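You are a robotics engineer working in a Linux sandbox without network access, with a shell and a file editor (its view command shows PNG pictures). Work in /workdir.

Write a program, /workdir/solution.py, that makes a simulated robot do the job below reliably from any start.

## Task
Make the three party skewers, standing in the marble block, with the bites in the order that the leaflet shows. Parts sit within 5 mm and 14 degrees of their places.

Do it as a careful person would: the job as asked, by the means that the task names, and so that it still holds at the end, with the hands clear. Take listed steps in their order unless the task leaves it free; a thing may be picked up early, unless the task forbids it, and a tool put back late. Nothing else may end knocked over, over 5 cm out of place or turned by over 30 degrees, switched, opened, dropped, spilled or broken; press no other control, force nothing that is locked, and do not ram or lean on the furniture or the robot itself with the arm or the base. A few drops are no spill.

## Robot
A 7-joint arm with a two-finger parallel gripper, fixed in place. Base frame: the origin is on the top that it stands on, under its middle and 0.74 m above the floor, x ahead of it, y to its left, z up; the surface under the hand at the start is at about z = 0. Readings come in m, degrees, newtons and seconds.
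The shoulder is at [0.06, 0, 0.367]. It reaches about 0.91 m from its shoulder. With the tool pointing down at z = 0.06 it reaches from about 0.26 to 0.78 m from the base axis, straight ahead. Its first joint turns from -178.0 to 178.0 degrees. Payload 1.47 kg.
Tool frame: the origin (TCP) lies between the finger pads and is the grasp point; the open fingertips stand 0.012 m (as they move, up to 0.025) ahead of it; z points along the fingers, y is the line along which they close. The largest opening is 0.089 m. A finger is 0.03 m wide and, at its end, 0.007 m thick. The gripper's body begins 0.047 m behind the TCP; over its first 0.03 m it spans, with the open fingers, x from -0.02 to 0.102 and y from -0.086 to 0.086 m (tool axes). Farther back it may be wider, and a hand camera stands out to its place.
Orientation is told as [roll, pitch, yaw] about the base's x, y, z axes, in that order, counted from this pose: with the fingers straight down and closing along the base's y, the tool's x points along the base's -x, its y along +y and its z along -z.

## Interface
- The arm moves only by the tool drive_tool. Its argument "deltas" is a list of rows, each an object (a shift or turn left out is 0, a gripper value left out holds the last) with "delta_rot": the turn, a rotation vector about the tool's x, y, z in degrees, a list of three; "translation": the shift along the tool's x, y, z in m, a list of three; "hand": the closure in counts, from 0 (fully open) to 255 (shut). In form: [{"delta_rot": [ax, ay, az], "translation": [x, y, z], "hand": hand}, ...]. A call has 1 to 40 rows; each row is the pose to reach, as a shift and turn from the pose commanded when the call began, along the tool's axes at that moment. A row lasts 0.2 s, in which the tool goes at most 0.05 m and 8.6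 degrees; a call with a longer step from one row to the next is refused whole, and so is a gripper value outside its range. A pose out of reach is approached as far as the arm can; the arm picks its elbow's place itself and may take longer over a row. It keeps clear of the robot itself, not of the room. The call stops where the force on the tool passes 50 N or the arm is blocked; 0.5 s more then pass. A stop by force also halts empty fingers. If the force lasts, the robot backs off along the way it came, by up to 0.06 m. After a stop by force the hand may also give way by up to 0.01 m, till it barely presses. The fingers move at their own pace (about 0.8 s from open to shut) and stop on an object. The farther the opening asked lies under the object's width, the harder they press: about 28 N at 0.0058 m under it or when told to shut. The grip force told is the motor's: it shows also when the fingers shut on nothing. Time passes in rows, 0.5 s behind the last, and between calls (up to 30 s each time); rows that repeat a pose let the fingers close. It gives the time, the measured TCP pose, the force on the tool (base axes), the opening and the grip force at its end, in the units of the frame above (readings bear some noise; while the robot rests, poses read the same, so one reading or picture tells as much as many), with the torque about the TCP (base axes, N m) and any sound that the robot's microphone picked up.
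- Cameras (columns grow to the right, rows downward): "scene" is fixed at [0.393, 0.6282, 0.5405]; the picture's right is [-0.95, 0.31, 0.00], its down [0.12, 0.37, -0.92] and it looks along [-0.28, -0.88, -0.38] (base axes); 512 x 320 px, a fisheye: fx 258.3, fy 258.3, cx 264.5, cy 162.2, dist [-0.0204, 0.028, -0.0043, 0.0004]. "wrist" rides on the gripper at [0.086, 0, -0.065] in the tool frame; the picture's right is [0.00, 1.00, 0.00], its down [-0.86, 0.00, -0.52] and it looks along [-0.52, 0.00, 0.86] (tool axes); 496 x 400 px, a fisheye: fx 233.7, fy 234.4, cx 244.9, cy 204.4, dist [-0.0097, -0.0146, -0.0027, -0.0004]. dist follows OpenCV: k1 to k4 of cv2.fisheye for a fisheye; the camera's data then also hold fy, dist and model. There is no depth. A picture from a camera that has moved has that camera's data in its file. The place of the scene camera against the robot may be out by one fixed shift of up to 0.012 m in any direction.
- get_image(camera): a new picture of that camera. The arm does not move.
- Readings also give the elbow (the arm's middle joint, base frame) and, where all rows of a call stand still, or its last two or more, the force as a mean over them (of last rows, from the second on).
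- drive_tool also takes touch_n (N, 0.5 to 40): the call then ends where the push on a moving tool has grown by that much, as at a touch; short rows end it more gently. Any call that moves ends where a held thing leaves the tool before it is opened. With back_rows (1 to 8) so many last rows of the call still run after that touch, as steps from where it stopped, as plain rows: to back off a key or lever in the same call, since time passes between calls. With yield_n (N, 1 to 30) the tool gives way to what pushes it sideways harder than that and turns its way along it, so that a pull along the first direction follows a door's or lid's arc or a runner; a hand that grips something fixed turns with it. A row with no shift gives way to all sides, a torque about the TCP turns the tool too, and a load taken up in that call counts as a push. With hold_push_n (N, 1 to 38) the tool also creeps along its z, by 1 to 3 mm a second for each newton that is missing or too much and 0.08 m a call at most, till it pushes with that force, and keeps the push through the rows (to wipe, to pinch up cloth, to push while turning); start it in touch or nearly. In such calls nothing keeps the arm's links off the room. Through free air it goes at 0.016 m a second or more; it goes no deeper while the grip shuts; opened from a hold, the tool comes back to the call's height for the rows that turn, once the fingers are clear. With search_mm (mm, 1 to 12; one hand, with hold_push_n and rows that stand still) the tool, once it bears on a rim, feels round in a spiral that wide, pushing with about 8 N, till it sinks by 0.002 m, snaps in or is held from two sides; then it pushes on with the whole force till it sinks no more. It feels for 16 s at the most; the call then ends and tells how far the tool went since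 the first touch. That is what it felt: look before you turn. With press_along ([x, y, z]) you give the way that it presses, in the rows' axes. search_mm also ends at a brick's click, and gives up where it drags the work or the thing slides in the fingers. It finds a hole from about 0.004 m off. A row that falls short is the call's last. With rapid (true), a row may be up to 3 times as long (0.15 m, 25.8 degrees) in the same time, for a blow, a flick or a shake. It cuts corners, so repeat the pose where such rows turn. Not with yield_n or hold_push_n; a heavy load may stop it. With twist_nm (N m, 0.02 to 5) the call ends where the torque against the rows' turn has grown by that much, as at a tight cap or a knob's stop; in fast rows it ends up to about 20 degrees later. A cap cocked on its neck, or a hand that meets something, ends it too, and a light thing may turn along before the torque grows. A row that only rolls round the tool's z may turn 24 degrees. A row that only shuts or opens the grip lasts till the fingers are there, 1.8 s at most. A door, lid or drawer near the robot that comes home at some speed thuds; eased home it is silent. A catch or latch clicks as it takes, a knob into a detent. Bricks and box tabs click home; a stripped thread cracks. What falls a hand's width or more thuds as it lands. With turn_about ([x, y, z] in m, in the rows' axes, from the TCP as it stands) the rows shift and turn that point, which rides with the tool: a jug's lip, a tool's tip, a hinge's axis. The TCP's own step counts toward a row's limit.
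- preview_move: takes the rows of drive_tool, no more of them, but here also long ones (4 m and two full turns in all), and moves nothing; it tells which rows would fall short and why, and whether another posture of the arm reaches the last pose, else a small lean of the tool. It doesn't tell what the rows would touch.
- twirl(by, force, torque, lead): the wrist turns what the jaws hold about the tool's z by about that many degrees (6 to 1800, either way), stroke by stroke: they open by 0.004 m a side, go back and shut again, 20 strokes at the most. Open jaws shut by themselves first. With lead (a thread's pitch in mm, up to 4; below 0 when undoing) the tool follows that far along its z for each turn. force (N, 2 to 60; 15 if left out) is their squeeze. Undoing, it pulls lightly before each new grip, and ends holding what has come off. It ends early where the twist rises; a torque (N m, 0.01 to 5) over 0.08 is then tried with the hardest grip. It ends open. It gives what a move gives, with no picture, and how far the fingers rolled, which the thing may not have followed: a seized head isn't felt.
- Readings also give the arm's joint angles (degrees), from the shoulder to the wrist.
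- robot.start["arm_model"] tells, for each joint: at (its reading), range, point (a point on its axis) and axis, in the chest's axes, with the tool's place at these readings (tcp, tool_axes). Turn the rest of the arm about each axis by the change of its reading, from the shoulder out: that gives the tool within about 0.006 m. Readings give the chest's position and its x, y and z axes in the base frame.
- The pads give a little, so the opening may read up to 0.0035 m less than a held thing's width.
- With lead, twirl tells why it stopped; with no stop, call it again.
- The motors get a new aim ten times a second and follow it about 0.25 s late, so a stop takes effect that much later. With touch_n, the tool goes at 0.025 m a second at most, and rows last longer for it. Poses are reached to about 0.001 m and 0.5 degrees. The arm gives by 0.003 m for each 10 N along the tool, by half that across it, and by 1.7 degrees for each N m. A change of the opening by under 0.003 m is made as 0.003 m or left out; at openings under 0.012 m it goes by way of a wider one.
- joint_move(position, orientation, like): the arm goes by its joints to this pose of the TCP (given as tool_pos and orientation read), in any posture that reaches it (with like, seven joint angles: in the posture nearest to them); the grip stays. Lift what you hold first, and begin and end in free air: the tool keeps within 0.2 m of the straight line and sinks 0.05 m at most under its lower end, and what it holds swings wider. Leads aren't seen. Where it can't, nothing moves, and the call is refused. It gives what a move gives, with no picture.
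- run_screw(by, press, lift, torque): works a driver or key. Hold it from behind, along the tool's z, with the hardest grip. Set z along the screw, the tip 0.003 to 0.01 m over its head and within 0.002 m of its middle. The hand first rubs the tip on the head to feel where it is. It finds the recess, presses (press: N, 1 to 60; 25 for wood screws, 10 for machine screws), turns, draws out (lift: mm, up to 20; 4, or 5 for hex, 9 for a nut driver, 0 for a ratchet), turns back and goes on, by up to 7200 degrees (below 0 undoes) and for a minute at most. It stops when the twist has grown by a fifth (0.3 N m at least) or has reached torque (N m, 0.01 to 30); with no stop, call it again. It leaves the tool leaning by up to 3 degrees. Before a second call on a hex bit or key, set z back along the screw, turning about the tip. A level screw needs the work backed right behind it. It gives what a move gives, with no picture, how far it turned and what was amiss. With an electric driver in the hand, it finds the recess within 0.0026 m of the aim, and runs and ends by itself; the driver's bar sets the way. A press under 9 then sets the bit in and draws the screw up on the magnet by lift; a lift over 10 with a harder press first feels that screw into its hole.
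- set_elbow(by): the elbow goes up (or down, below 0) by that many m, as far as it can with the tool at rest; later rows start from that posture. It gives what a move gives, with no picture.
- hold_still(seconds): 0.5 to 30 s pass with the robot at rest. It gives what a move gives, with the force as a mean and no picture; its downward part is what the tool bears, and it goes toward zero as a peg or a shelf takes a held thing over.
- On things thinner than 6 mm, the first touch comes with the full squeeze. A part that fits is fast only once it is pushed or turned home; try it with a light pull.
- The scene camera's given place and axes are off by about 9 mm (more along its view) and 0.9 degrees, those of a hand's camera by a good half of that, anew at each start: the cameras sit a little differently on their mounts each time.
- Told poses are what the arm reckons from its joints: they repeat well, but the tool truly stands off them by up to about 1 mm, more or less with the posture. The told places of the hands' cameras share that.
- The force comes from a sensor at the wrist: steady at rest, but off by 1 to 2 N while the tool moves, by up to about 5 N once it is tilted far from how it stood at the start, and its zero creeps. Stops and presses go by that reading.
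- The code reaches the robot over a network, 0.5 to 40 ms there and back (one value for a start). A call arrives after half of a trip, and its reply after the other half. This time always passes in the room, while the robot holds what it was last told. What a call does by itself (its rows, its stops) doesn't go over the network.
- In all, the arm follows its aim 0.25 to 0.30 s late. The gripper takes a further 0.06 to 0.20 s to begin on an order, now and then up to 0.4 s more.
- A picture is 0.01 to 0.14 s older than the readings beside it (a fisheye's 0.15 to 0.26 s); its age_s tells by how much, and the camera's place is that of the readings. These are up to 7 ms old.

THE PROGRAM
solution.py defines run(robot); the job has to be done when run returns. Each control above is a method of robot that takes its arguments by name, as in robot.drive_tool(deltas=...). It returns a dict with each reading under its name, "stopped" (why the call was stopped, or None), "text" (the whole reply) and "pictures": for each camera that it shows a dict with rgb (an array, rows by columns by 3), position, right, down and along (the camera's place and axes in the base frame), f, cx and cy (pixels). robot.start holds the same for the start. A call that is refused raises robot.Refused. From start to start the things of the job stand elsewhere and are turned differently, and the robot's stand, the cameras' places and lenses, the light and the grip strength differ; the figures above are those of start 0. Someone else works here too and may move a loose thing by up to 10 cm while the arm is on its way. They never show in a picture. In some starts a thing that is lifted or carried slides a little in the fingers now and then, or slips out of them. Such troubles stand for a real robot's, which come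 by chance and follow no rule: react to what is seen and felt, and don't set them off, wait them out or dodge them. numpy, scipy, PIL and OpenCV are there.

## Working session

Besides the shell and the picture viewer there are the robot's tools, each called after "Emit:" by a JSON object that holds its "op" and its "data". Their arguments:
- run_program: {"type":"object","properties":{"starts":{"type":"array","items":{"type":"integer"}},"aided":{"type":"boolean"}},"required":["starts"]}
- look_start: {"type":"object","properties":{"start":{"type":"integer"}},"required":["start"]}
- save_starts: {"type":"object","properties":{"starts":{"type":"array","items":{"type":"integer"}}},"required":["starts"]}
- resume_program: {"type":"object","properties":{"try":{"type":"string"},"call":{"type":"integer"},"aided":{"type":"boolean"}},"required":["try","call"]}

Start 0 reads:
clock: 0.0
tool_pos: [0.2967, 0.4237, 0.3491]
orientation: [0.0, 0.0, 0.0]
ft_force: [0.0, 0.0, 0.0]
wrist_torque: [0.0, 0.0, 0.0]
grip_width: 0.0887
gripper_force: 0.0
joint angles: [55.1, 2.2, 5.8, 110.7, -0.2, 67.1, -119.1]
elbow: [0.092, 0.0549, 0.658]
chest position: [0.0, 0.0001, 0.3671]
chest axes: [[1.0, 0.0004, 0.0], [-0.0004, 1.0, 0.0], [0.0, 0.0, 1.0]]
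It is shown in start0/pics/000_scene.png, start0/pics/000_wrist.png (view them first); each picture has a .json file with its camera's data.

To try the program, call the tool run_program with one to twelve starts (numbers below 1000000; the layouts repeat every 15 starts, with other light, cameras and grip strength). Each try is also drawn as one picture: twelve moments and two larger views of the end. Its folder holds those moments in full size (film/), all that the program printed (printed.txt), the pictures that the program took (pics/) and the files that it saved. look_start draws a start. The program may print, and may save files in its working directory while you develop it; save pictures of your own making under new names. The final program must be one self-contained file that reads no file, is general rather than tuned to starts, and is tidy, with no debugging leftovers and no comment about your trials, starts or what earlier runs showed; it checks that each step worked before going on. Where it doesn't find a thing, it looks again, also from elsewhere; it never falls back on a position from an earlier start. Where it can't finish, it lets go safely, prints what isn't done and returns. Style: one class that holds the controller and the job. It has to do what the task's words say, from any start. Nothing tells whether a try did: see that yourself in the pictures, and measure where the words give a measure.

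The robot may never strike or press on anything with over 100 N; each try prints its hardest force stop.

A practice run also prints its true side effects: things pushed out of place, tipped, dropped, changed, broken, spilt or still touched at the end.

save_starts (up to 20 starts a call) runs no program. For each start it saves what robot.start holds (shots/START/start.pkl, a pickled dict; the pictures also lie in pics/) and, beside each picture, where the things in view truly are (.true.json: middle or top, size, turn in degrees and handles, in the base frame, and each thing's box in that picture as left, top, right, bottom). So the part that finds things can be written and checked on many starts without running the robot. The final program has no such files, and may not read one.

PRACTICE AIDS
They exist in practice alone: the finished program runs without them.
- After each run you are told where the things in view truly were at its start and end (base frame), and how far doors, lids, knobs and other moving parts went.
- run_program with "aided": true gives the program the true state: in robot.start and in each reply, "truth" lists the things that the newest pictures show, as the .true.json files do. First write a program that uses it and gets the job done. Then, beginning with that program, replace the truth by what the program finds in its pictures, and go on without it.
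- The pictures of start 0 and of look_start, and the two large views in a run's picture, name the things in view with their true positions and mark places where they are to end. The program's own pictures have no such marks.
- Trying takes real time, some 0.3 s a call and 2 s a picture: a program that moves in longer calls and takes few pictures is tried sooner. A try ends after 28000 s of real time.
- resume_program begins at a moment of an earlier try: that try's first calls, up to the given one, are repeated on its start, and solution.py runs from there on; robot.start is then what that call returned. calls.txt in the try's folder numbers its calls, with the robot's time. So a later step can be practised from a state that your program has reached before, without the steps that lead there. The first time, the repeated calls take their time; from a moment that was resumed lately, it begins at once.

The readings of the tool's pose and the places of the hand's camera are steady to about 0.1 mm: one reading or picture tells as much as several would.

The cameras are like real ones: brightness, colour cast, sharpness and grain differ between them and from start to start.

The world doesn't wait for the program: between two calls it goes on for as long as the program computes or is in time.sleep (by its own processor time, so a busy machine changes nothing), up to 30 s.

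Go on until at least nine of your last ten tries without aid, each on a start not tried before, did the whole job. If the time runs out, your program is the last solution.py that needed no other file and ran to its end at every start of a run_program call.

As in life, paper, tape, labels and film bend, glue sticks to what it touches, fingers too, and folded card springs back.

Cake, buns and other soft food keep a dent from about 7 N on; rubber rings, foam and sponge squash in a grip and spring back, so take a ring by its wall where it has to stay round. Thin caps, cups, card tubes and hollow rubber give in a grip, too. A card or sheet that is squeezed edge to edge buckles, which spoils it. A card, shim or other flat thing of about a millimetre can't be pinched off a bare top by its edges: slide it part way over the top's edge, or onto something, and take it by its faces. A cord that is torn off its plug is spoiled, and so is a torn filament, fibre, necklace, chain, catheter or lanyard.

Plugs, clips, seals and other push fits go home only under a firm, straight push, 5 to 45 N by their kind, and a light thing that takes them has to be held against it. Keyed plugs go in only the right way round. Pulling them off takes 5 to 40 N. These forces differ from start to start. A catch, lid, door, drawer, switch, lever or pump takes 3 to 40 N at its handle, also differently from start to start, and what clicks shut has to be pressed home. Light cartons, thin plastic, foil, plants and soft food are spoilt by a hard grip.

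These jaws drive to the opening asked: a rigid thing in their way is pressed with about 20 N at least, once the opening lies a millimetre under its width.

```bash
cd /workdir && ls -laR . | head -50 && cat start0/pics/*.json && nproc && free -g && python3 -c "import cv2, numpy, scipy; print(cv2.__version__, numpy.__version__, scipy.__version__)"
```

```text
.:
total 16
drwxr-xr-x  4 agent agent 4096 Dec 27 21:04 .
drwxr-xr-x 22 root  root  4096 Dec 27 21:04 ..
drwxr-xr-x  2 agent agent 4096 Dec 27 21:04 pics
drwxr-xr-x  3 agent agent 4096 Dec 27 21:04 start0

./pics:
total 8
drwxr-xr-x 2 agent agent 4096 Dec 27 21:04 .
drwxr-xr-x 4 agent agent 4096 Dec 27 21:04 ..

./start0:
total 12
drwxr-xr-x 3 agent agent 4096 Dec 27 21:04 .
drwxr-xr-x 4 agent agent 4096 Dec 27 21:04 ..
drwxr-xr-x 2 agent agent 4096 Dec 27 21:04 pics

./start0/pics:
total 528
drwxr-xr-x 2 agent agent   4096 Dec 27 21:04 .
drwxr-xr-x 3 agent agent   4096 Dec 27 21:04 ..
-rw-r--r-- 1 agent agent    271 Jan  1  1970 000_scene.json
-rw-r--r-- 1 agent agent 233902 Jan  1  1970 000_scene.png
-rw-r--r-- 1 agent agent    274 Jan  1  1970 000_wrist.json
-rw-r--r-- 1 agent agent 284945 Jan  1  1970 000_wrist.png
{"position": [0.393, 0.6282, 0.5405], "right": [-0.9513, 0.3084, 0.0], "down": [0.1187, 0.3661, -0.923], "along": [-0.2846, -0.878, -0.3849], "f": 258.3, "cx": 264.5, "cy": 162.2, "fy": 258.3, "dist": [-0.0204, 0.028, -0.0043, 0.0004], "model": "fisheye", "age_s": 0.229}{"position": [0.2113, 0.4236, 0.4129], "right": [-0.0024, 1.0, 0.0016], "down": [0.8558, 0.0012, 0.5172], "along": [0.5172, 0.0027, -0.8558], "f": 233.7, "cx": 244.9, "cy": 204.4, "fy": 234.4, "dist": [-0.0097, -0.0146, -0.0027, -0.0004], "model": "fisheye", "age_s": 0.204}2
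               total        used        free      shared  buff/cache   available
Mem:               3           0           3           0           0           3
Swap:              0           0           0
4.12.0 2.3.5 1.16.1
```

View /workdir/start0/pics/000_scene.png

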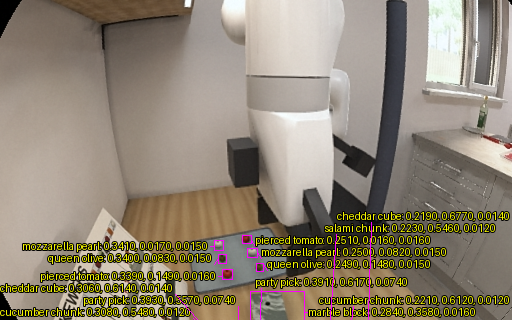

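View /workdir/start0/pics/000_wrist.png

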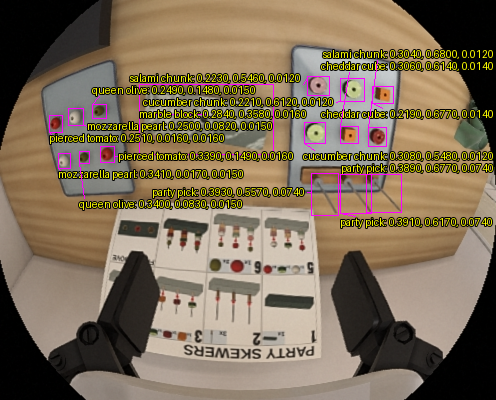

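Emit:
{"op": "save_starts", "data": {"starts": [0,1,2,3,4,5,6,7,8,9,10,11,12,13,14]}}

```text
shots/0: start.pkl, pics/000_scene.true.json, pics/000_wrist.true.json
shots/1: start.pkl, pics/000_scene.true.json, pics/000_wrist.true.json
shots/2: start.pkl, pics/000_scene.true.json, pics/000_wrist.true.json
shots/3: start.pkl, pics/000_scene.true.json, pics/000_wrist.true.json
shots/4: start.pkl, pics/000_scene.true.json, pics/000_wrist.true.json
shots/5: start.pkl, pics/000_scene.true.json, pics/000_wrist.true.json
shots/6: start.pkl, pics/000_scene.true.json, pics/000_wrist.true.json
shots/7: start.pkl, pics/000_scene.true.json, pics/000_wrist.true.json
shots/8: start.pkl, pics/000_scene.true.json, pics/000_wrist.true.json
shots/9: start.pkl, pics/000_scene.true.json, pics/000_wrist.true.json
shots/10: start.pkl, pics/000_scene.true.json, pics/000_wrist.true.json
shots/11: start.pkl, pics/000_scene.true.json, pics/000_wrist.true.json
shots/12: start.pkl, pics/000_scene.true.json, pics/000_wrist.true.json
shots/13: start.pkl, pics/000_scene.true.json, pics/000_wrist.true.json
shots/14: start.pkl, pics/000_scene.true.json, pics/000_wrist.true.json
```

```bash
cd /workdir && ls -R shots/0; cat shots/0/pics/000_wrist.true.json; echo; cat shots/0/pics/000_scene.true.json; python3 -c "
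import pickle
d=pickle.load(open('shots/0/start.pkl','rb'))
for k,v in d.items():
    if k=='pictures':
        for c,p in v.items():
            print(c,{a:(b if a!='rgb' else b.shape) for a,b in p.items()})
    else: print(k,':',v)
"; pip list 2>/dev/null
```

```text
shots/0:
pics
start.pkl

shots/0/pics:
000_scene.json
000_scene.png
000_scene.true.json
000_wrist.json
000_wrist.png
000_wrist.true.json
{"time_s": 0.0, "things": [{"name": "marble block", "centre": [0.284, 0.358, 0.016], "size": [0.21, 0.075, 0.032], "yaw": -101.0, "tilt": 0, "foot_top_z": [0.0, 0.032], "box": [139, 84, 273, 154]}, {"name": "party pick", "centre": [0.389, 0.677, 0.074], "size": [0.018, 0.018, 0.14], "yaw": -88.0, "tilt": 0, "foot_top_z": [0.004, 0.144], "box": [366, 174, 401, 212]}, {"name": "cucumber chunk", "centre": [0.221, 0.612, 0.012], "size": [0.033, 0.033, 0.016], "yaw": -88.0, "tilt": 0, "foot_top_z": [0.004, 0.02], "box": [340, 78, 364, 101]}, {"name": "mozzarella pearl", "centre": [0.25, 0.082, 0.015], "size": [0.028, 0.028, 0.022], "yaw": -89.0, "tilt": 0, "foot_top_z": [0.004, 0.026], "box": [68, 108, 83, 125]}, {"name": "pierced tomato", "centre": [0.251, 0.016, 0.016], "size": [0.028, 0.028, 0.023], "yaw": -89.0, "tilt": 0, "foot_top_z": [0.004, 0.027], "box": [49, 115, 62, 132]}, {"name": "queen olive", "centre": [0.249, 0.148, 0.015], "size": [0.021, 0.021, 0.021], "yaw": -89.0, "tilt": 0, "foot_top_z": [0.004, 0.025], "box": [92, 104, 106, 118]}, {"name": "party pick", "centre": [0.391, 0.617, 0.074], "size": [0.018, 0.018, 0.14], "yaw": -88.0, "tilt": 0, "foot_top_z": [0.004, 0.144], "box": [340, 174, 371, 213]}, {"name": "salami chunk", "centre": [0.223, 0.546, 0.012], "size": [0.03, 0.03, 0.016], "yaw": -88.0, "tilt": 0, "foot_top_z": [0.004, 0.02], "box": [307, 76,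 329, 95]}, {"name": "cheddar cube", "centre": [0.219, 0.677, 0.014], "size": [0.023, 0.023, 0.02], "yaw": -88.0, "tilt": 0, "foot_top_z": [0.004, 0.024], "box": [372, 86, 393, 103]}, {"name": "cucumber chunk", "centre": [0.308, 0.548, 0.012], "size": [0.033, 0.033, 0.016], "yaw": -88.0, "tilt": 0, "foot_top_z": [0.004, 0.02], "box": [304, 122, 325, 143]}, {"name": "pierced tomato", "centre": [0.339, 0.149, 0.016], "size": [0.028, 0.028, 0.023], "yaw": -89.0, "tilt": 0, "foot_top_z": [0.004, 0.027], "box": [100, 146, 114, 162]}, {"name": "party pick", "centre": [0.393, 0.557, 0.074], "size": [0.018, 0.018, 0.14], "yaw": -88.0, "tilt": 0, "foot_top_z": [0.004, 0.144], "box": [311, 173, 338, 215]}, {"name": "cheddar cube", "centre": [0.306, 0.614, 0.014], "size": [0.023, 0.023, 0.02], "yaw": -88.0, "tilt": 0, "foot_top_z": [0.004, 0.024], "box": [340, 126, 358, 143]}, {"name": "salami chunk", "centre": [0.304, 0.68, 0.012], "size": [0.03, 0.03, 0.016], "yaw": -88.0, "tilt": 0, "foot_top_z": [0.004, 0.02], "box": [368, 127, 386, 146]}, {"name": "mozzarella pearl", "centre": [0.341, 0.017, 0.015], "size": [0.028, 0.028, 0.022], "yaw": -89.0, "tilt": 0, "foot_top_z": [0.004, 0.026], "box": [58, 153, 70, 168]}, {"name": "queen olive", "centre": [0.34, 0.083, 0.015], "size": [0.021, 0.021, 0.021], "yaw": -89.0, "tilt": 0, "foot_top_z": [0.004, 0.025], "box": [79, 151, 89, 163]}]}
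{"time_s": 0.0, "things": [{"name": "marble block", "centre": [0.284, 0.358, 0.016], "size": [0.21, 0.075, 0.032], "yaw": -101.0, "tilt": 0, "foot_top_z": [0.0, 0.032], "box": [250, 291, 304, 378]}, {"name": "party pick", "centre": [0.389, 0.677, 0.074], "size": [0.018, 0.018, 0.14], "yaw": -88.0, "tilt": 0, "foot_top_z": [0.004, 0.144]}, {"name": "cucumber chunk", "centre": [0.221, 0.612, 0.012], "size": [0.033, 0.033, 0.016], "yaw": -88.0, "tilt": 0, "foot_top_z": [0.004, 0.02], "box": [339, 411, 368, 434]}, {"name": "mozzarella pearl", "centre": [0.25, 0.082, 0.015], "size": [0.028, 0.028, 0.022], "yaw": -89.0, "tilt": 0, "foot_top_z": [0.004, 0.026], "box": [247, 248, 257, 257]}, {"name": "pierced tomato", "centre": [0.251, 0.016, 0.016], "size": [0.028, 0.028, 0.023], "yaw": -89.0, "tilt": 0, "foot_top_z": [0.004, 0.027], "box": [242, 235, 251, 243]}, {"name": "queen olive", "centre": [0.249, 0.148, 0.015], "size": [0.021, 0.021, 0.021], "yaw": -89.0, "tilt": 0, "foot_top_z": [0.004, 0.025], "box": [256, 263, 263, 271]}, {"name": "party pick", "centre": [0.391, 0.617, 0.074], "size": [0.018, 0.018, 0.14], "yaw": -88.0, "tilt": 0, "foot_top_z": [0.004, 0.144], "box": [255, 455, 267, 459]}, {"name": "salami chunk", "centre": [0.223, 0.546, 0.012], "size": [0.03, 0.03, 0.016], "yaw": -88.0, "tilt": 0, "foot_top_z": [0.004, 0.02], "box": [325, 386, 347, 404]}, {"name": "cheddar cube", "centre": [0.219, 0.677, 0.014], "size": [0.023, 0.023, 0.02], "yaw": -88.0, "tilt": 0, "foot_top_z": [0.004, 0.024], "box": [364, 441, 379, 448]}, {"name": "cucumber chunk", "centre": [0.308, 0.548, 0.012], "size": [0.033, 0.033, 0.016], "yaw": -88.0, "tilt": 0, "foot_top_z": [0.004, 0.02], "box": [284, 404, 305, 422]}, {"name": "pierced tomato", "centre": [0.339, 0.149, 0.016], "size": [0.028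, 0.028, 0.023], "yaw": -89.0, "tilt": 0, "foot_top_z": [0.004, 0.027], "box": [222, 269, 232, 279]}, {"name": "party pick", "centre": [0.393, 0.557, 0.074], "size": [0.018, 0.018, 0.14], "yaw": -88.0, "tilt": 0, "foot_top_z": [0.004, 0.144], "box": [242, 417, 254, 434]}, {"name": "cheddar cube", "centre": [0.306, 0.614, 0.014], "size": [0.023, 0.023, 0.02], "yaw": -88.0, "tilt": 0, "foot_top_z": [0.004, 0.024], "box": [298, 434, 322, 452]}, {"name": "salami chunk", "centre": [0.304, 0.68, 0.012], "size": [0.03, 0.03, 0.016], "yaw": -88.0, "tilt": 0, "foot_top_z": [0.004, 0.02]}, {"name": "mozzarella pearl", "centre": [0.341, 0.017, 0.015], "size": [0.028, 0.028, 0.022], "yaw": -89.0, "tilt": 0, "foot_top_z": [0.004, 0.026], "box": [214, 240, 223, 250]}, {"name": "queen olive", "centre": [0.34, 0.083, 0.015], "size": [0.021, 0.021, 0.021], "yaw": -89.0, "tilt": 0, "foot_top_z": [0.004, 0.025], "box": [218, 254, 226, 263]}]}stopped : None
text : clock: 0.0
tool_pos: [0.2967, 0.4237, 0.3491]
orientation: [0.0, 0.0, 0.0]
ft_force: [0.0, 0.0, 0.0]
wrist_torque: [0.0, 0.0, 0.0]
grip_width: 0.0887
gripper_force: 0.0
joint angles: [55.1, 2.2, 5.8, 110.7, -0.2, 67.1, -119.1]
elbow: [0.092, 0.0549, 0.658]
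chest position: [0.0, 0.0001, 0.3671]
chest axes: [[1.0, 0.0004, 0.0], [-0.0004, 1.0, 0.0], [0.0, 0.0, 1.0]]
clock : 0.0
tool_pos : [0.2967, 0.4237, 0.3491]
orientation : [0.0, 0.0, 0.0]
ft_force : [0.0, 0.0, 0.0]
wrist_torque : [0.0, 0.0, 0.0]
grip_width : 0.0887
gripper_force : 0.0
joint angles : [55.1, 2.2, 5.8, 110.7, -0.2, 67.1, -119.1]
elbow : [0.092, 0.0549, 0.658]
chest position : [0.0, 0.0001, 0.3671]
chest axes : [[1.0, 0.0004, 0.0], [-0.0004, 1.0, 0.0], [0.0, 0.0, 1.0]]
scene {'position': array([0.393 , 0.6282, 0.5405]), 'right': array([-0.9513,  0.3084,  0.    ]), 'down': array([ 0.1187,  0.3661, -0.923 ]), 'along': array([-0.2846, -0.878 , -0.3849]), 'f': 258.3, 'cx': 264.5, 'cy': 162.2, 'fy': 258.3, 'dist': array([-0.0204,  0.028 , -0.0043,  0.0004]), 'model': 'fisheye', 'age_s': 0.229, 'rgb': (320, 512, 3)}
wrist {'position': array([0.2113, 0.4236, 0.4129]), 'right': array([-0.0024,  1.    ,  0.0016]), 'down': array([0.8558, 0.0012, 0.5172]), 'along': array([ 0.5172,  0.0027, -0.8558]), 'f': 233.7, 'cx': 244.9, 'cy': 204.4, 'fy': 234.4, 'dist': array([-0.0097, -0.0146, -0.0027, -0.0004]), 'model': 'fisheye', 'age_s': 0.204, 'rgb': (400, 496, 3)}
arm_model : {'at': [55.1, 2.19, 5.76, 110.74, -0.23, 67.05, -119.08], 'range': [[-175.0, 175.0], [-116.0, 118.0], [-175.0, 175.0], [-3.0, 181.0], [-175.0, 175.0], [-95.0, 178.0], [-175.0, 175.0]], 'point': [[0.06, 0.0, 0.0], [0.06, 0.0, 0.0], [0.0664, 0.0092, 0.2928], [0.092, 0.055, 0.2908], [0.2601, 0.357, 0.2288], [0.2601, 0.357, 0.2288], [0.297, 0.4235, 0.1318]], 'axis': [[0.0, 0.0, 1.0], [-0.8202, 0.5721, 0.0], [0.0219, 0.0314, 0.9993], [-0.8734, 0.487, 0.0038], [0.4472, 0.8052, -0.3895], [-0.8742, 0.4856, 0.0002], [0.0, 0.0004, -1.0]], 'slides': [False, False, False, False, False, False, False], 'tcp': [0.297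, 0.4236, -0.018], 'tool_axes': [[-1.0, -0.0004, 0.0], [-0.0004, 1.0, 0.0004], [0.0, 0.0004, -1.0]]}
```

```bash
cd /workdir && mkdir -p v && python3 -c "
import pickle,cv2,numpy as np,json
ims=[];sc=[]
for s in range(15):
    d=pickle.load(open(f'shots/{s}/start.pkl','rb'))
    ims.append(d['pictures']['wrist']['rgb'][:,:,::-1].copy())
    sc.append(d['pictures']['scene']['rgb'][:,:,::-1].copy())
    print(s,d['tool_pos'],d['orientation'],ims[-1].shape,sc[-1].shape, d['pictures']['scene']['position'])
    T={}
    for c in ['wrist','scene']:
        for t in json.load(open(f'shots/{s}/pics/000_{c}.true.json'))['things']:
            T[(t['name'],tuple(t['centre']))]=t
    for k in sorted(T): print('   ',k,T[k]['size'],T[k]['yaw'])
cv2.imwrite('v/w0.png',cv2.resize(ims[0],None,fx=3,fy=3,interpolation=cv2.INTER_CUBIC))
for i in range(15):
    cv2.putText(ims[i],str(i),(5,20),0,0.7,(0,255,255),2)
    cv2.putText(sc[i],str(i),(5,20),0,0.7,(0,255,255),2)
ims.append(ims[0]*0);sc.append(sc[0]*0)
cv2.imwrite('v/wall.png',np.vstack([np.hstack(ims[i*4:i*4+4]) for i in range(4)]))
cv2.imwrite('v/sall.png',np.vstack([np.hstack(sc[i*4:i*4+4]) for i in range(4)]))
"
```

```text
0 [0.2967, 0.4237, 0.3491] [0.0, 0.0, 0.0] (400, 496, 3) (320, 512, 3) [0.393  0.6282 0.5405]
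    ('cheddar cube', (0.219, 0.677, 0.014)) [0.023, 0.023, 0.02] -88.0
    ('cheddar cube', (0.306, 0.614, 0.014)) [0.023, 0.023, 0.02] -88.0
    ('cucumber chunk', (0.221, 0.612, 0.012)) [0.033, 0.033, 0.016] -88.0
    ('cucumber chunk', (0.308, 0.548, 0.012)) [0.033, 0.033, 0.016] -88.0
    ('marble block', (0.284, 0.358, 0.016)) [0.21, 0.075, 0.032] -101.0
    ('mozzarella pearl', (0.25, 0.082, 0.015)) [0.028, 0.028, 0.022] -89.0
    ('mozzarella pearl', (0.341, 0.017, 0.015)) [0.028, 0.028, 0.022] -89.0
    ('party pick', (0.389, 0.677, 0.074)) [0.018, 0.018, 0.14] -88.0
    ('party pick', (0.391, 0.617, 0.074)) [0.018, 0.018, 0.14] -88.0
    ('party pick', (0.393, 0.557, 0.074)) [0.018, 0.018, 0.14] -88.0
    ('pierced tomato', (0.251, 0.016, 0.016)) [0.028, 0.028, 0.023] -89.0
    ('pierced tomato', (0.339, 0.149, 0.016)) [0.028, 0.028, 0.023] -89.0
    ('queen olive', (0.249, 0.148, 0.015)) [0.021, 0.021, 0.021] -89.0
    ('queen olive', (0.34, 0.083, 0.015)) [0.021, 0.021, 0.021] -89.0
    ('salami chunk', (0.223, 0.546, 0.012)) [0.03, 0.03, 0.016] -88.0
    ('salami chunk', (0.304, 0.68, 0.012)) [0.03, 0.03, 0.016] -88.0
1 [0.2559, -0.3594, 0.2675] [0.0, 0.0, 0.1] (400, 496, 3) (320, 512, 3) [ 0.4002 -0.4777  0.5393]
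    ('cheddar cube', (0.199, 0.184, 0.014)) [0.023, 0.023, 0.02] -85.0
    ('cheddar cube', (0.289, 0.125, 0.014)) [0.023, 0.023, 0.02] -85.0
    ('cucumber chunk', (0.204, 0.119, 0.012)) [0.033, 0.033, 0.016] -85.0
    ('cucumber chunk', (0.294, 0.06, 0.012)) [0.033, 0.033, 0.016] -85.0
    ('marble block', (0.276, -0.136, 0.016)) [0.21, 0.075, 0.032] -106.0
    ('mozzarella pearl', (0.237, -0.424, 0.015)) [0.028, 0.028, 0.022] -93.0
    ('mozzarella pearl', (0.323, -0.495, 0.015)) [0.028, 0.028, 0.022] -93.0
    ('party pick', (0.369, 0.192, 0.074)) [0.018, 0.018, 0.14] -85.0
    ('party pick', (0.374, 0.132, 0.074)) [0.018, 0.018, 0.14] -85.0
    ('party pick', (0.378, 0.072, 0.074)) [0.018, 0.018, 0.14] -85.0
    ('pierced tomato', (0.234, -0.49, 0.016)) [0.028, 0.028, 0.023] -93.0
    ('pierced tomato', (0.331, -0.363, 0.016)) [0.028, 0.028, 0.023] -93.0
    ('queen olive', (0.241, -0.358, 0.015)) [0.021, 0.021, 0.021] -93.0
    ('queen olive', (0.327, -0.429, 0.015)) [0.021, 0.021, 0.021] -93.0
    ('salami chunk', (0.21, 0.053, 0.012)) [0.03, 0.03, 0.016] -85.0
    ('salami chunk', (0.284, 0.191, 0.012)) [0.03, 0.03, 0.016] -85.0
2 [0.4131, -0.222, 0.3309] [0.0, 0.0, 0.0] (400, 496, 3) (320, 512, 3) [ 0.3951 -0.6257  0.5507]
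    ('cheddar cube', (0.184, 0.143, 0.014)) [0.023, 0.023, 0.02] -45.0
    ('cheddar cube', (0.291, 0.156, 0.014)) [0.023, 0.023, 0.02] -45.0
    ('cucumber chunk', (0.231, 0.096, 0.012)) [0.033, 0.033, 0.016] -45.0
    ('cucumber chunk', (0.337, 0.11, 0.012)) [0.033, 0.033, 0.016] -45.0
    ('marble block', (0.415, -0.055, 0.016)) [0.21, 0.075, 0.032] -35.0
    ('mozzarella pearl', (0.598, -0.26, 0.015)) [0.028, 0.028, 0.022] -41.0
    ('mozzarella pearl', (0.707, -0.236, 0.015)) [0.028, 0.028, 0.022] -41.0
    ('party pick', (0.308, 0.259, 0.074)) [0.018, 0.018, 0.14] -45.0
    ('party pick', (0.351, 0.216, 0.074)) [0.018, 0.018, 0.14] -45.0
    ('party pick', (0.393, 0.174, 0.074)) [0.018, 0.018, 0.14] -45.0
    ('pierced tomato', (0.609, -0.149, 0.016)) [0.028, 0.028, 0.023] -41.0
    ('pierced tomato', (0.648, -0.304, 0.016)) [0.028, 0.028, 0.023] -41.0
    ('queen olive', (0.549, -0.216, 0.015)) [0.021, 0.021, 0.021] -41.0
    ('queen olive', (0.658, -0.192, 0.015)) [0.021, 0.021, 0.021] -41.0
    ('salami chunk', (0.244, 0.203, 0.012)) [0.03, 0.03, 0.016] -45.0
    ('salami chunk', (0.277, 0.049, 0.012)) [0.03, 0.03, 0.016] -45.0
3 [0.3437, -0.248, 0.3003] [0.3, -0.1, -0.2] (400, 496, 3) (320, 512, 3) [0.4057 0.4761 0.5474]
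    ('cheddar cube', (0.642, 0.24, 0.014)) [0.023, 0.023, 0.02] -145.0
    ('cheddar cube', (0.648, 0.348, 0.014)) [0.023, 0.023, 0.02] -145.0
    ('cucumber chunk', (0.588, 0.203, 0.012)) [0.033, 0.033, 0.016] -145.0
    ('cucumber chunk', (0.594, 0.31, 0.012)) [0.033, 0.033, 0.016] -145.0
    ('marble block', (0.439, 0.077, 0.016)) [0.21, 0.075, 0.032] -141.0
    ('mozzarella pearl', (0.249, -0.095, 0.015)) [0.028, 0.028, 0.022] -134.0
    ('mozzarella pearl', (0.267, -0.205, 0.015)) [0.028, 0.028, 0.022] -134.0
    ('party pick', (0.641, 0.136, 0.074)) [0.018, 0.018, 0.14] -145.0
    ('party pick', (0.69, 0.171, 0.074)) [0.018, 0.018, 0.14] -145.0
    ('party pick', (0.74, 0.205, 0.074)) [0.018, 0.018, 0.14] -145.0
    ('pierced tomato', (0.203, -0.142, 0.016)) [0.028, 0.028, 0.023] -134.0
    ('pierced tomato', (0.359, -0.11, 0.016)) [0.028, 0.028, 0.023] -134.0
    ('queen olive', (0.295, -0.047, 0.015)) [0.021, 0.021, 0.021] -134.0
    ('queen olive', (0.313, -0.157, 0.015)) [0.021, 0.021, 0.021] -134.0
    ('salami chunk', (0.539, 0.273, 0.012)) [0.03, 0.03, 0.016] -145.0
    ('salami chunk', (0.696, 0.278, 0.012)) [0.03, 0.03, 0.016] -145.0
4 [0.2929, -0.2105, 0.3543] [-0.1, -0.1, 0.1] (400, 496, 3) (320, 512, 3) [ 0.0736 -0.4926  0.5485]
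    ('cheddar cube', (0.182, 0.12, 0.014)) [0.023, 0.023, 0.02] -40.0
    ('cheddar cube', (0.287, 0.142, 0.014)) [0.023, 0.023, 0.02] -40.0
    ('cucumber chunk', (0.232, 0.077, 0.012)) [0.033, 0.033, 0.016] -40.0
    ('cucumber chunk', (0.337, 0.1, 0.012)) [0.033, 0.033, 0.016] -40.0
    ('marble block', (0.452, -0.052, 0.016)) [0.21, 0.075, 0.032] -73.0
    ('mozzarella pearl', (0.606, -0.273, 0.015)) [0.028, 0.028, 0.022] -40.0
    ('mozzarella pearl', (0.714, -0.247, 0.015)) [0.028, 0.028, 0.022] -40.0
    ('party pick', (0.296, 0.246, 0.074)) [0.018, 0.018, 0.14] -40.0
    ('party pick', (0.342, 0.207, 0.074)) [0.018, 0.018, 0.14] -40.0
    ('party pick', (0.388, 0.169, 0.074)) [0.018, 0.018, 0.14] -40.0
    ('pierced tomato', (0.614, -0.162, 0.016)) [0.028, 0.028, 0.023] -40.0
    ('pierced tomato', (0.656, -0.316, 0.016)) [0.028, 0.028, 0.023] -40.0
    ('queen olive', (0.555, -0.231, 0.015)) [0.021, 0.021, 0.021] -40.0
    ('queen olive', (0.664, -0.205, 0.015)) [0.021, 0.021, 0.021] -40.0
    ('salami chunk', (0.236, 0.185, 0.012)) [0.03, 0.03, 0.016] -40.0
    ('salami chunk', (0.283, 0.035, 0.012)) [0.03, 0.03, 0.016] -40.0
5 [0.4259, 0.1044, 0.3565] [0.0, 0.1, -0.1] (400, 496, 3) (320, 512, 3) [ 0.4145 -0.4928  0.5313]
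    ('cheddar cube', (0.2, 0.093, 0.014)) [0.023, 0.023, 0.02] -41.0
    ('cheddar cube', (0.305, 0.113, 0.014)) [0.023, 0.023, 0.02] -41.0
    ('cucumber chunk', (0.249, 0.049, 0.012)) [0.033, 0.033, 0.016] -41.0
    ('cucumber chunk', (0.355, 0.069, 0.012)) [0.033, 0.033, 0.016] -41.0
    ('marble block', (0.471, -0.07, 0.016)) [0.21, 0.075, 0.032] -44.0
    ('mozzarella pearl', (0.636, -0.289, 0.015)) [0.028, 0.028, 0.022] -42.0
    ('mozzarella pearl', (0.746, -0.266, 0.015)) [0.028, 0.028, 0.022] -42.0
    ('party pick', (0.317, 0.216, 0.074)) [0.018, 0.018, 0.14] -41.0
    ('party pick', (0.362, 0.177, 0.074)) [0.018, 0.018, 0.14] -41.0
    ('party pick', (0.407, 0.137, 0.074)) [0.018, 0.018, 0.14] -41.0
    ('pierced tomato', (0.648, -0.178, 0.016)) [0.028, 0.028, 0.023] -42.0
    ('pierced tomato', (0.685, -0.333, 0.016)) [0.028, 0.028, 0.023] -42.0
    ('queen olive', (0.587, -0.245, 0.015)) [0.021, 0.021, 0.021] -42.0
    ('queen olive', (0.697, -0.222, 0.015)) [0.021, 0.021, 0.021] -42.0
    ('salami chunk', (0.256, 0.157, 0.012)) [0.03, 0.03, 0.016] -41.0
    ('salami chunk', (0.298, 0.006, 0.012)) [0.03, 0.03, 0.016] -41.0
6 [0.086, 0.3568, 0.2564] [0.0, 0.0, 0.0] (400, 496, 3) (320, 512, 3) [0.2338 0.5006 0.5295]
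    ('cheddar cube', (0.14, 0.224, 0.014)) [0.023, 0.023, 0.02] 2.0
    ('cheddar cube', (0.204, 0.31, 0.014)) [0.023, 0.023, 0.02] 2.0
    ('cucumber chunk', (0.206, 0.225, 0.012)) [0.033, 0.033, 0.016] 2.0
    ('cucumber chunk', (0.27, 0.312, 0.012)) [0.033, 0.033, 0.016] 2.0
    ('marble block', (0.456, 0.28, 0.016)) [0.21, 0.075, 0.032] -7.0
    ('mozzarella pearl', (0.701, 0.24, 0.015)) [0.028, 0.028, 0.022] -3.0
    ('mozzarella pearl', (0.772, 0.327, 0.015)) [0.028, 0.028, 0.022] -3.0
    ('party pick', (0.142, 0.394, 0.074)) [0.018, 0.018, 0.14] 2.0
    ('party pick', (0.201, 0.395, 0.074)) [0.018, 0.018, 0.14] 2.0
    ('party pick', (0.261, 0.397, 0.074)) [0.018, 0.018, 0.14] 2.0
    ('pierced tomato', (0.64, 0.334, 0.016)) [0.028, 0.028, 0.023] -3.0
    ('pierced tomato', (0.767, 0.237, 0.016)) [0.028, 0.028, 0.023] -3.0
    ('queen olive', (0.635, 0.244, 0.015)) [0.021, 0.021, 0.021] -3.0
    ('queen olive', (0.706, 0.33, 0.015)) [0.021, 0.021, 0.021] -3.0
    ('salami chunk', (0.138, 0.309, 0.012)) [0.03, 0.03, 0.016] 2.0
    ('salami chunk', (0.272, 0.227, 0.012)) [0.03, 0.03, 0.016] 2.0
7 [0.4526, -0.0982, 0.2759] [0.0, 0.0, 0.1] (400, 496, 3) (320, 512, 3) [0.0666 0.4818 0.5527]
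    ('cheddar cube', (0.174, 0.146, 0.014)) [0.023, 0.023, 0.02] -43.0
    ('cheddar cube', (0.28, 0.162, 0.014)) [0.023, 0.023, 0.02] -43.0
    ('cucumber chunk', (0.222, 0.1, 0.012)) [0.033, 0.033, 0.016] -43.0
    ('cucumber chunk', (0.328, 0.117, 0.012)) [0.033, 0.033, 0.016] -43.0
    ('marble block', (0.422, -0.053, 0.016)) [0.21, 0.075, 0.032] -43.0
    ('mozzarella pearl', (0.609, -0.247, 0.015)) [0.028, 0.028, 0.022] -45.0
    ('mozzarella pearl', (0.719, -0.23, 0.015)) [0.028, 0.028, 0.022] -45.0
    ('party pick', (0.295, 0.265, 0.074)) [0.018, 0.018, 0.14] -43.0
    ('party pick', (0.338, 0.224, 0.074)) [0.018, 0.018, 0.14] -43.0
    ('party pick', (0.382, 0.183, 0.074)) [0.018, 0.018, 0.14] -43.0
    ('pierced tomato', (0.626, -0.136, 0.016)) [0.028, 0.028, 0.023] -45.0
    ('pierced tomato', (0.655, -0.293, 0.016)) [0.028, 0.028, 0.023] -45.0
    ('queen olive', (0.562, -0.2, 0.015)) [0.021, 0.021, 0.021] -45.0
    ('queen olive', (0.672, -0.183, 0.015)) [0.021, 0.021, 0.021] -45.0
    ('salami chunk', (0.232, 0.207, 0.012)) [0.03, 0.03, 0.016] -43.0
    ('salami chunk', (0.27, 0.055, 0.012)) [0.03, 0.03, 0.016] -43.0
8 [0.4406, 0.2547, 0.3493] [0.0, 0.0, 0.1] (400, 496, 3) (320, 512, 3) [0.4071 0.4796 0.5378]
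    ('cheddar cube', (0.192, 0.482, 0.014)) [0.023, 0.023, 0.02] -84.0
    ('cheddar cube', (0.284, 0.426, 0.014)) [0.023, 0.023, 0.02] -84.0
    ('cucumber chunk', (0.2, 0.416, 0.012)) [0.033, 0.033, 0.016] -84.0
    ('cucumber chunk', (0.291, 0.36, 0.012)) [0.033, 0.033, 0.016] -84.0
    ('marble block', (0.286, 0.146, 0.016)) [0.21, 0.075, 0.032] -114.0
    ('mozzarella pearl', (0.241, -0.127, 0.015)) [0.028, 0.028, 0.022] -85.0
    ('mozzarella pearl', (0.336, -0.185, 0.015)) [0.028, 0.028, 0.022] -85.0
    ('party pick', (0.362, 0.495, 0.074)) [0.018, 0.018, 0.14] -84.0
    ('party pick', (0.368, 0.435, 0.074)) [0.018, 0.018, 0.14] -84.0
    ('party pick', (0.375, 0.376, 0.074)) [0.018, 0.018, 0.14] -84.0
    ('pierced tomato', (0.247, -0.193, 0.016)) [0.028, 0.028, 0.023] -85.0
    ('pierced tomato', (0.325, -0.053, 0.016)) [0.028, 0.028, 0.023] -85.0
    ('queen olive', (0.235, -0.061, 0.015)) [0.021, 0.021, 0.021] -85.0
    ('queen olive', (0.331, -0.119, 0.015)) [0.021, 0.021, 0.021] -85.0
    ('salami chunk', (0.207, 0.351, 0.012)) [0.03, 0.03, 0.016] -84.0
    ('salami chunk', (0.277, 0.492, 0.012)) [0.03, 0.03, 0.016] -84.0
9 [0.4243, 0.3245, 0.3408] [0.0, 0.0, 0.0] (400, 496, 3) (320, 512, 3) [0.0703 0.6361 0.5475]
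    ('cheddar cube', (0.188, 0.118, 0.014)) [0.023, 0.023, 0.02] -44.0
    ('cheddar cube', (0.295, 0.133, 0.014)) [0.023, 0.023, 0.02] -44.0
    ('cucumber chunk', (0.235, 0.072, 0.012)) [0.033, 0.033, 0.016] -44.0
    ('cucumber chunk', (0.342, 0.087, 0.012)) [0.033, 0.033, 0.016] -44.0
    ('marble block', (0.438, -0.062, 0.016)) [0.21, 0.075, 0.032] -61.0
    ('mozzarella pearl', (0.611, -0.258, 0.015)) [0.028, 0.028, 0.022] -47.0
    ('mozzarella pearl', (0.722, -0.244, 0.015)) [0.028, 0.028, 0.022] -47.0
    ('party pick', (0.311, 0.236, 0.074)) [0.018, 0.018, 0.14] -44.0
    ('party pick', (0.354, 0.194, 0.074)) [0.018, 0.018, 0.14] -44.0
    ('party pick', (0.397, 0.152, 0.074)) [0.018, 0.018, 0.14] -44.0
    ('pierced tomato', (0.631, -0.148, 0.016)) [0.028, 0.028, 0.023] -47.0
    ('pierced tomato', (0.657, -0.306, 0.016)) [0.028, 0.028, 0.023] -47.0
    ('queen olive', (0.566, -0.21, 0.015)) [0.021, 0.021, 0.021] -47.0
    ('queen olive', (0.676, -0.196, 0.015)) [0.021, 0.021, 0.021] -47.0
    ('salami chunk', (0.247, 0.179, 0.012)) [0.03, 0.03, 0.016] -44.0
    ('salami chunk', (0.283, 0.026, 0.012)) [0.03, 0.03, 0.016] -44.0
10 [0.3458, -0.2586, 0.2503] [0.0, 0.0, 0.1] (400, 496, 3) (320, 512, 3) [ 0.0662 -0.6314  0.7078]
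    ('cheddar cube', (0.17, 0.129, 0.014)) [0.023, 0.023, 0.02] -48.0
    ('cheddar cube', (0.278, 0.137, 0.014)) [0.023, 0.023, 0.02] -48.0
    ('cucumber chunk', (0.214, 0.08, 0.012)) [0.033, 0.033, 0.016] -48.0
    ('cucumber chunk', (0.322, 0.088, 0.012)) [0.033, 0.033, 0.016] -48.0
    ('marble block', (0.437, -0.067, 0.016)) [0.21, 0.075, 0.032] -51.0
    ('mozzarella pearl', (0.61, -0.267, 0.015)) [0.028, 0.028, 0.022] -46.0
    ('mozzarella pearl', (0.721, -0.253, 0.015)) [0.028, 0.028, 0.022] -46.0
    ('party pick', (0.301, 0.238, 0.074)) [0.018, 0.018, 0.14] -48.0
    ('party pick', (0.341, 0.193, 0.074)) [0.018, 0.018, 0.14] -48.0
    ('party pick', (0.381, 0.149, 0.074)) [0.018, 0.018, 0.14] -48.0
    ('pierced tomato', (0.63, -0.157, 0.016)) [0.028, 0.028, 0.023] -46.0
    ('pierced tomato', (0.656, -0.315, 0.016)) [0.028, 0.028, 0.023] -46.0
    ('queen olive', (0.565, -0.219, 0.015)) [0.021, 0.021, 0.021] -46.0
    ('queen olive', (0.675, -0.205, 0.015)) [0.021, 0.021, 0.021] -46.0
    ('salami chunk', (0.234, 0.186, 0.012)) [0.03, 0.03, 0.016] -48.0
    ('salami chunk', (0.258, 0.031, 0.012)) [0.03, 0.03, 0.016] -48.0
11 [0.3714, 0.1413, 0.2899] [-0.1, 0.0, 0.0] (400, 496, 3) (320, 512, 3) [ 0.4181 -0.6389  0.6973]
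    ('cheddar cube', (0.195, 0.097, 0.014)) [0.023, 0.023, 0.02] -40.0
    ('cheddar cube', (0.3, 0.119, 0.014)) [0.023, 0.023, 0.02] -40.0
    ('cucumber chunk', (0.246, 0.054, 0.012)) [0.033, 0.033, 0.016] -40.0
    ('cucumber chunk', (0.351, 0.077, 0.012)) [0.033, 0.033, 0.016] -40.0
    ('marble block', (0.472, -0.086, 0.016)) [0.21, 0.075, 0.032] -57.0
    ('mozzarella pearl', (0.644, -0.282, 0.015)) [0.028, 0.028, 0.022] -45.0
    ('mozzarella pearl', (0.754, -0.265, 0.015)) [0.028, 0.028, 0.022] -45.0
    ('party pick', (0.309, 0.223, 0.074)) [0.018, 0.018, 0.14] -40.0
    ('party pick', (0.355, 0.185, 0.074)) [0.018, 0.018, 0.14] -40.0
    ('party pick', (0.401, 0.146, 0.074)) [0.018, 0.018, 0.14] -40.0
    ('pierced tomato', (0.661, -0.172, 0.016)) [0.028, 0.028, 0.023] -45.0
    ('pierced tomato', (0.691, -0.329, 0.016)) [0.028, 0.028, 0.023] -45.0
    ('queen olive', (0.598, -0.235, 0.015)) [0.021, 0.021, 0.021] -45.0
    ('queen olive', (0.708, -0.219, 0.015)) [0.021, 0.021, 0.021] -45.0
    ('salami chunk', (0.25, 0.162, 0.012)) [0.03, 0.03, 0.016] -40.0
    ('salami chunk', (0.296, 0.012, 0.012)) [0.03, 0.03, 0.016] -40.0
12 [0.0352, -0.4133, 0.2769] [0.0, 0.0, 0.0] (400, 496, 3) (320, 512, 3) [ 0.0639 -0.5012  0.6896]
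    ('bite tray', (0.288, -0.622, 0.006)) [0.22, 0.28, 0.011] -85.0
    ('cheddar cube', (0.231, -0.029, 0.014)) [0.023, 0.023, 0.02] -90.0
    ('cheddar cube', (0.316, -0.095, 0.014)) [0.023, 0.023, 0.02] -90.0
    ('cucumber chunk', (0.231, -0.095, 0.012)) [0.033, 0.033, 0.016] -90.0
    ('cucumber chunk', (0.316, -0.161, 0.012)) [0.033, 0.033, 0.016] -90.0
    ('marble block', (0.279, -0.334, 0.016)) [0.21, 0.075, 0.032] -102.0
    ('mozzarella pearl', (0.243, -0.626, 0.015)) [0.028, 0.028, 0.022] -85.0
    ('mozzarella pearl', (0.338, -0.684, 0.015)) [0.028, 0.028, 0.022] -85.0
    ('party pick', (0.401, -0.155, 0.074)) [0.018, 0.018, 0.14] -90.0
    ('party pick', (0.401, -0.095, 0.074)) [0.018, 0.018, 0.14] -90.0
    ('party pick', (0.401, -0.035, 0.074)) [0.018, 0.018, 0.14] -90.0
    ('pierced tomato', (0.248, -0.691, 0.016)) [0.028, 0.028, 0.023] -85.0
    ('pierced tomato', (0.327, -0.552, 0.016)) [0.028, 0.028, 0.023] -85.0
    ('queen olive', (0.237, -0.56, 0.015)) [0.021, 0.021, 0.021] -85.0
    ('salami chunk', (0.231, -0.161, 0.012)) [0.03, 0.03, 0.016] -90.0
    ('salami chunk', (0.316, -0.029, 0.012)) [0.03, 0.03, 0.016] -90.0
13 [0.1591, 0.4152, 0.2573] [0.0, 0.0, 0.0] (400, 496, 3) (320, 512, 3) [0.3805 0.4966 0.5351]
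    ('cheddar cube', (0.204, 0.683, 0.014)) [0.023, 0.023, 0.02] -88.0
    ('cheddar cube', (0.292, 0.62, 0.014)) [0.023, 0.023, 0.02] -88.0
    ('cucumber chunk', (0.207, 0.617, 0.012)) [0.033, 0.033, 0.016] -88.0
    ('cucumber chunk', (0.295, 0.554, 0.012)) [0.033, 0.033, 0.016] -88.0
    ('marble block', (0.251, 0.359, 0.016)) [0.21, 0.075, 0.032] -87.0
    ('mozzarella pearl', (0.241, 0.082, 0.015)) [0.028, 0.028, 0.022] -81.0
    ('mozzarella pearl', (0.34, 0.031, 0.015)) [0.028, 0.028, 0.022] -81.0
    ('party pick', (0.374, 0.683, 0.074)) [0.018, 0.018, 0.14] -88.0
    ('party pick', (0.377, 0.623, 0.074)) [0.018, 0.018, 0.14] -88.0
    ('party pick', (0.379, 0.564, 0.074)) [0.018, 0.018, 0.14] -88.0
    ('pierced tomato', (0.251, 0.017, 0.016)) [0.028, 0.028, 0.023] -81.0
    ('pierced tomato', (0.319, 0.162, 0.016)) [0.028, 0.028, 0.023] -81.0
    ('queen olive', (0.23, 0.147, 0.015)) [0.021, 0.021, 0.021] -81.0
    ('queen olive', (0.329, 0.096, 0.015)) [0.021, 0.021, 0.021] -81.0
    ('salami chunk', (0.21, 0.551, 0.012)) [0.03, 0.03, 0.016] -88.0
    ('salami chunk', (0.289, 0.686, 0.012)) [0.03, 0.03, 0.016] -88.0
14 [0.2456, -0.2769, 0.3317] [0.0, 0.0, 0.0] (400, 496, 3) (320, 512, 3) [0.0536 0.4755 0.5521]
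    ('cheddar cube', (0.194, 0.11, 0.014)) [0.023, 0.023, 0.02] -48.0
    ('cheddar cube', (0.301, 0.119, 0.014)) [0.023, 0.023, 0.02] -48.0
    ('cucumber chunk', (0.238, 0.062, 0.012)) [0.033, 0.033, 0.016] -48.0
    ('cucumber chunk', (0.345, 0.07, 0.012)) [0.033, 0.033, 0.016] -48.0
    ('marble block', (0.46, -0.087, 0.016)) [0.21, 0.075, 0.032] -59.0
    ('mozzarella pearl', (0.629, -0.293, 0.015)) [0.028, 0.028, 0.022] -52.0
    ('mozzarella pearl', (0.741, -0.29, 0.015)) [0.028, 0.028, 0.022] -52.0
    ('party pick', (0.323, 0.221, 0.074)) [0.018, 0.018, 0.14] -48.0
    ('party pick', (0.364, 0.176, 0.074)) [0.018, 0.018, 0.14] -48.0
    ('party pick', (0.404, 0.132, 0.074)) [0.018, 0.018, 0.14] -48.0
    ('pierced tomato', (0.66, -0.186, 0.016)) [0.028, 0.028, 0.023] -52.0
    ('pierced tomato', (0.67, -0.345, 0.016)) [0.028, 0.028, 0.023] -52.0
    ('queen olive', (0.589, -0.241, 0.015)) [0.021, 0.021, 0.021] -52.0
    ('queen olive', (0.701, -0.238, 0.015)) [0.021, 0.021, 0.021] -52.0
    ('salami chunk', (0.256, 0.168, 0.012)) [0.03, 0.03, 0.016] -48.0
    ('salami chunk', (0.283, 0.013, 0.012)) [0.03, 0.03, 0.016] -48.0
```

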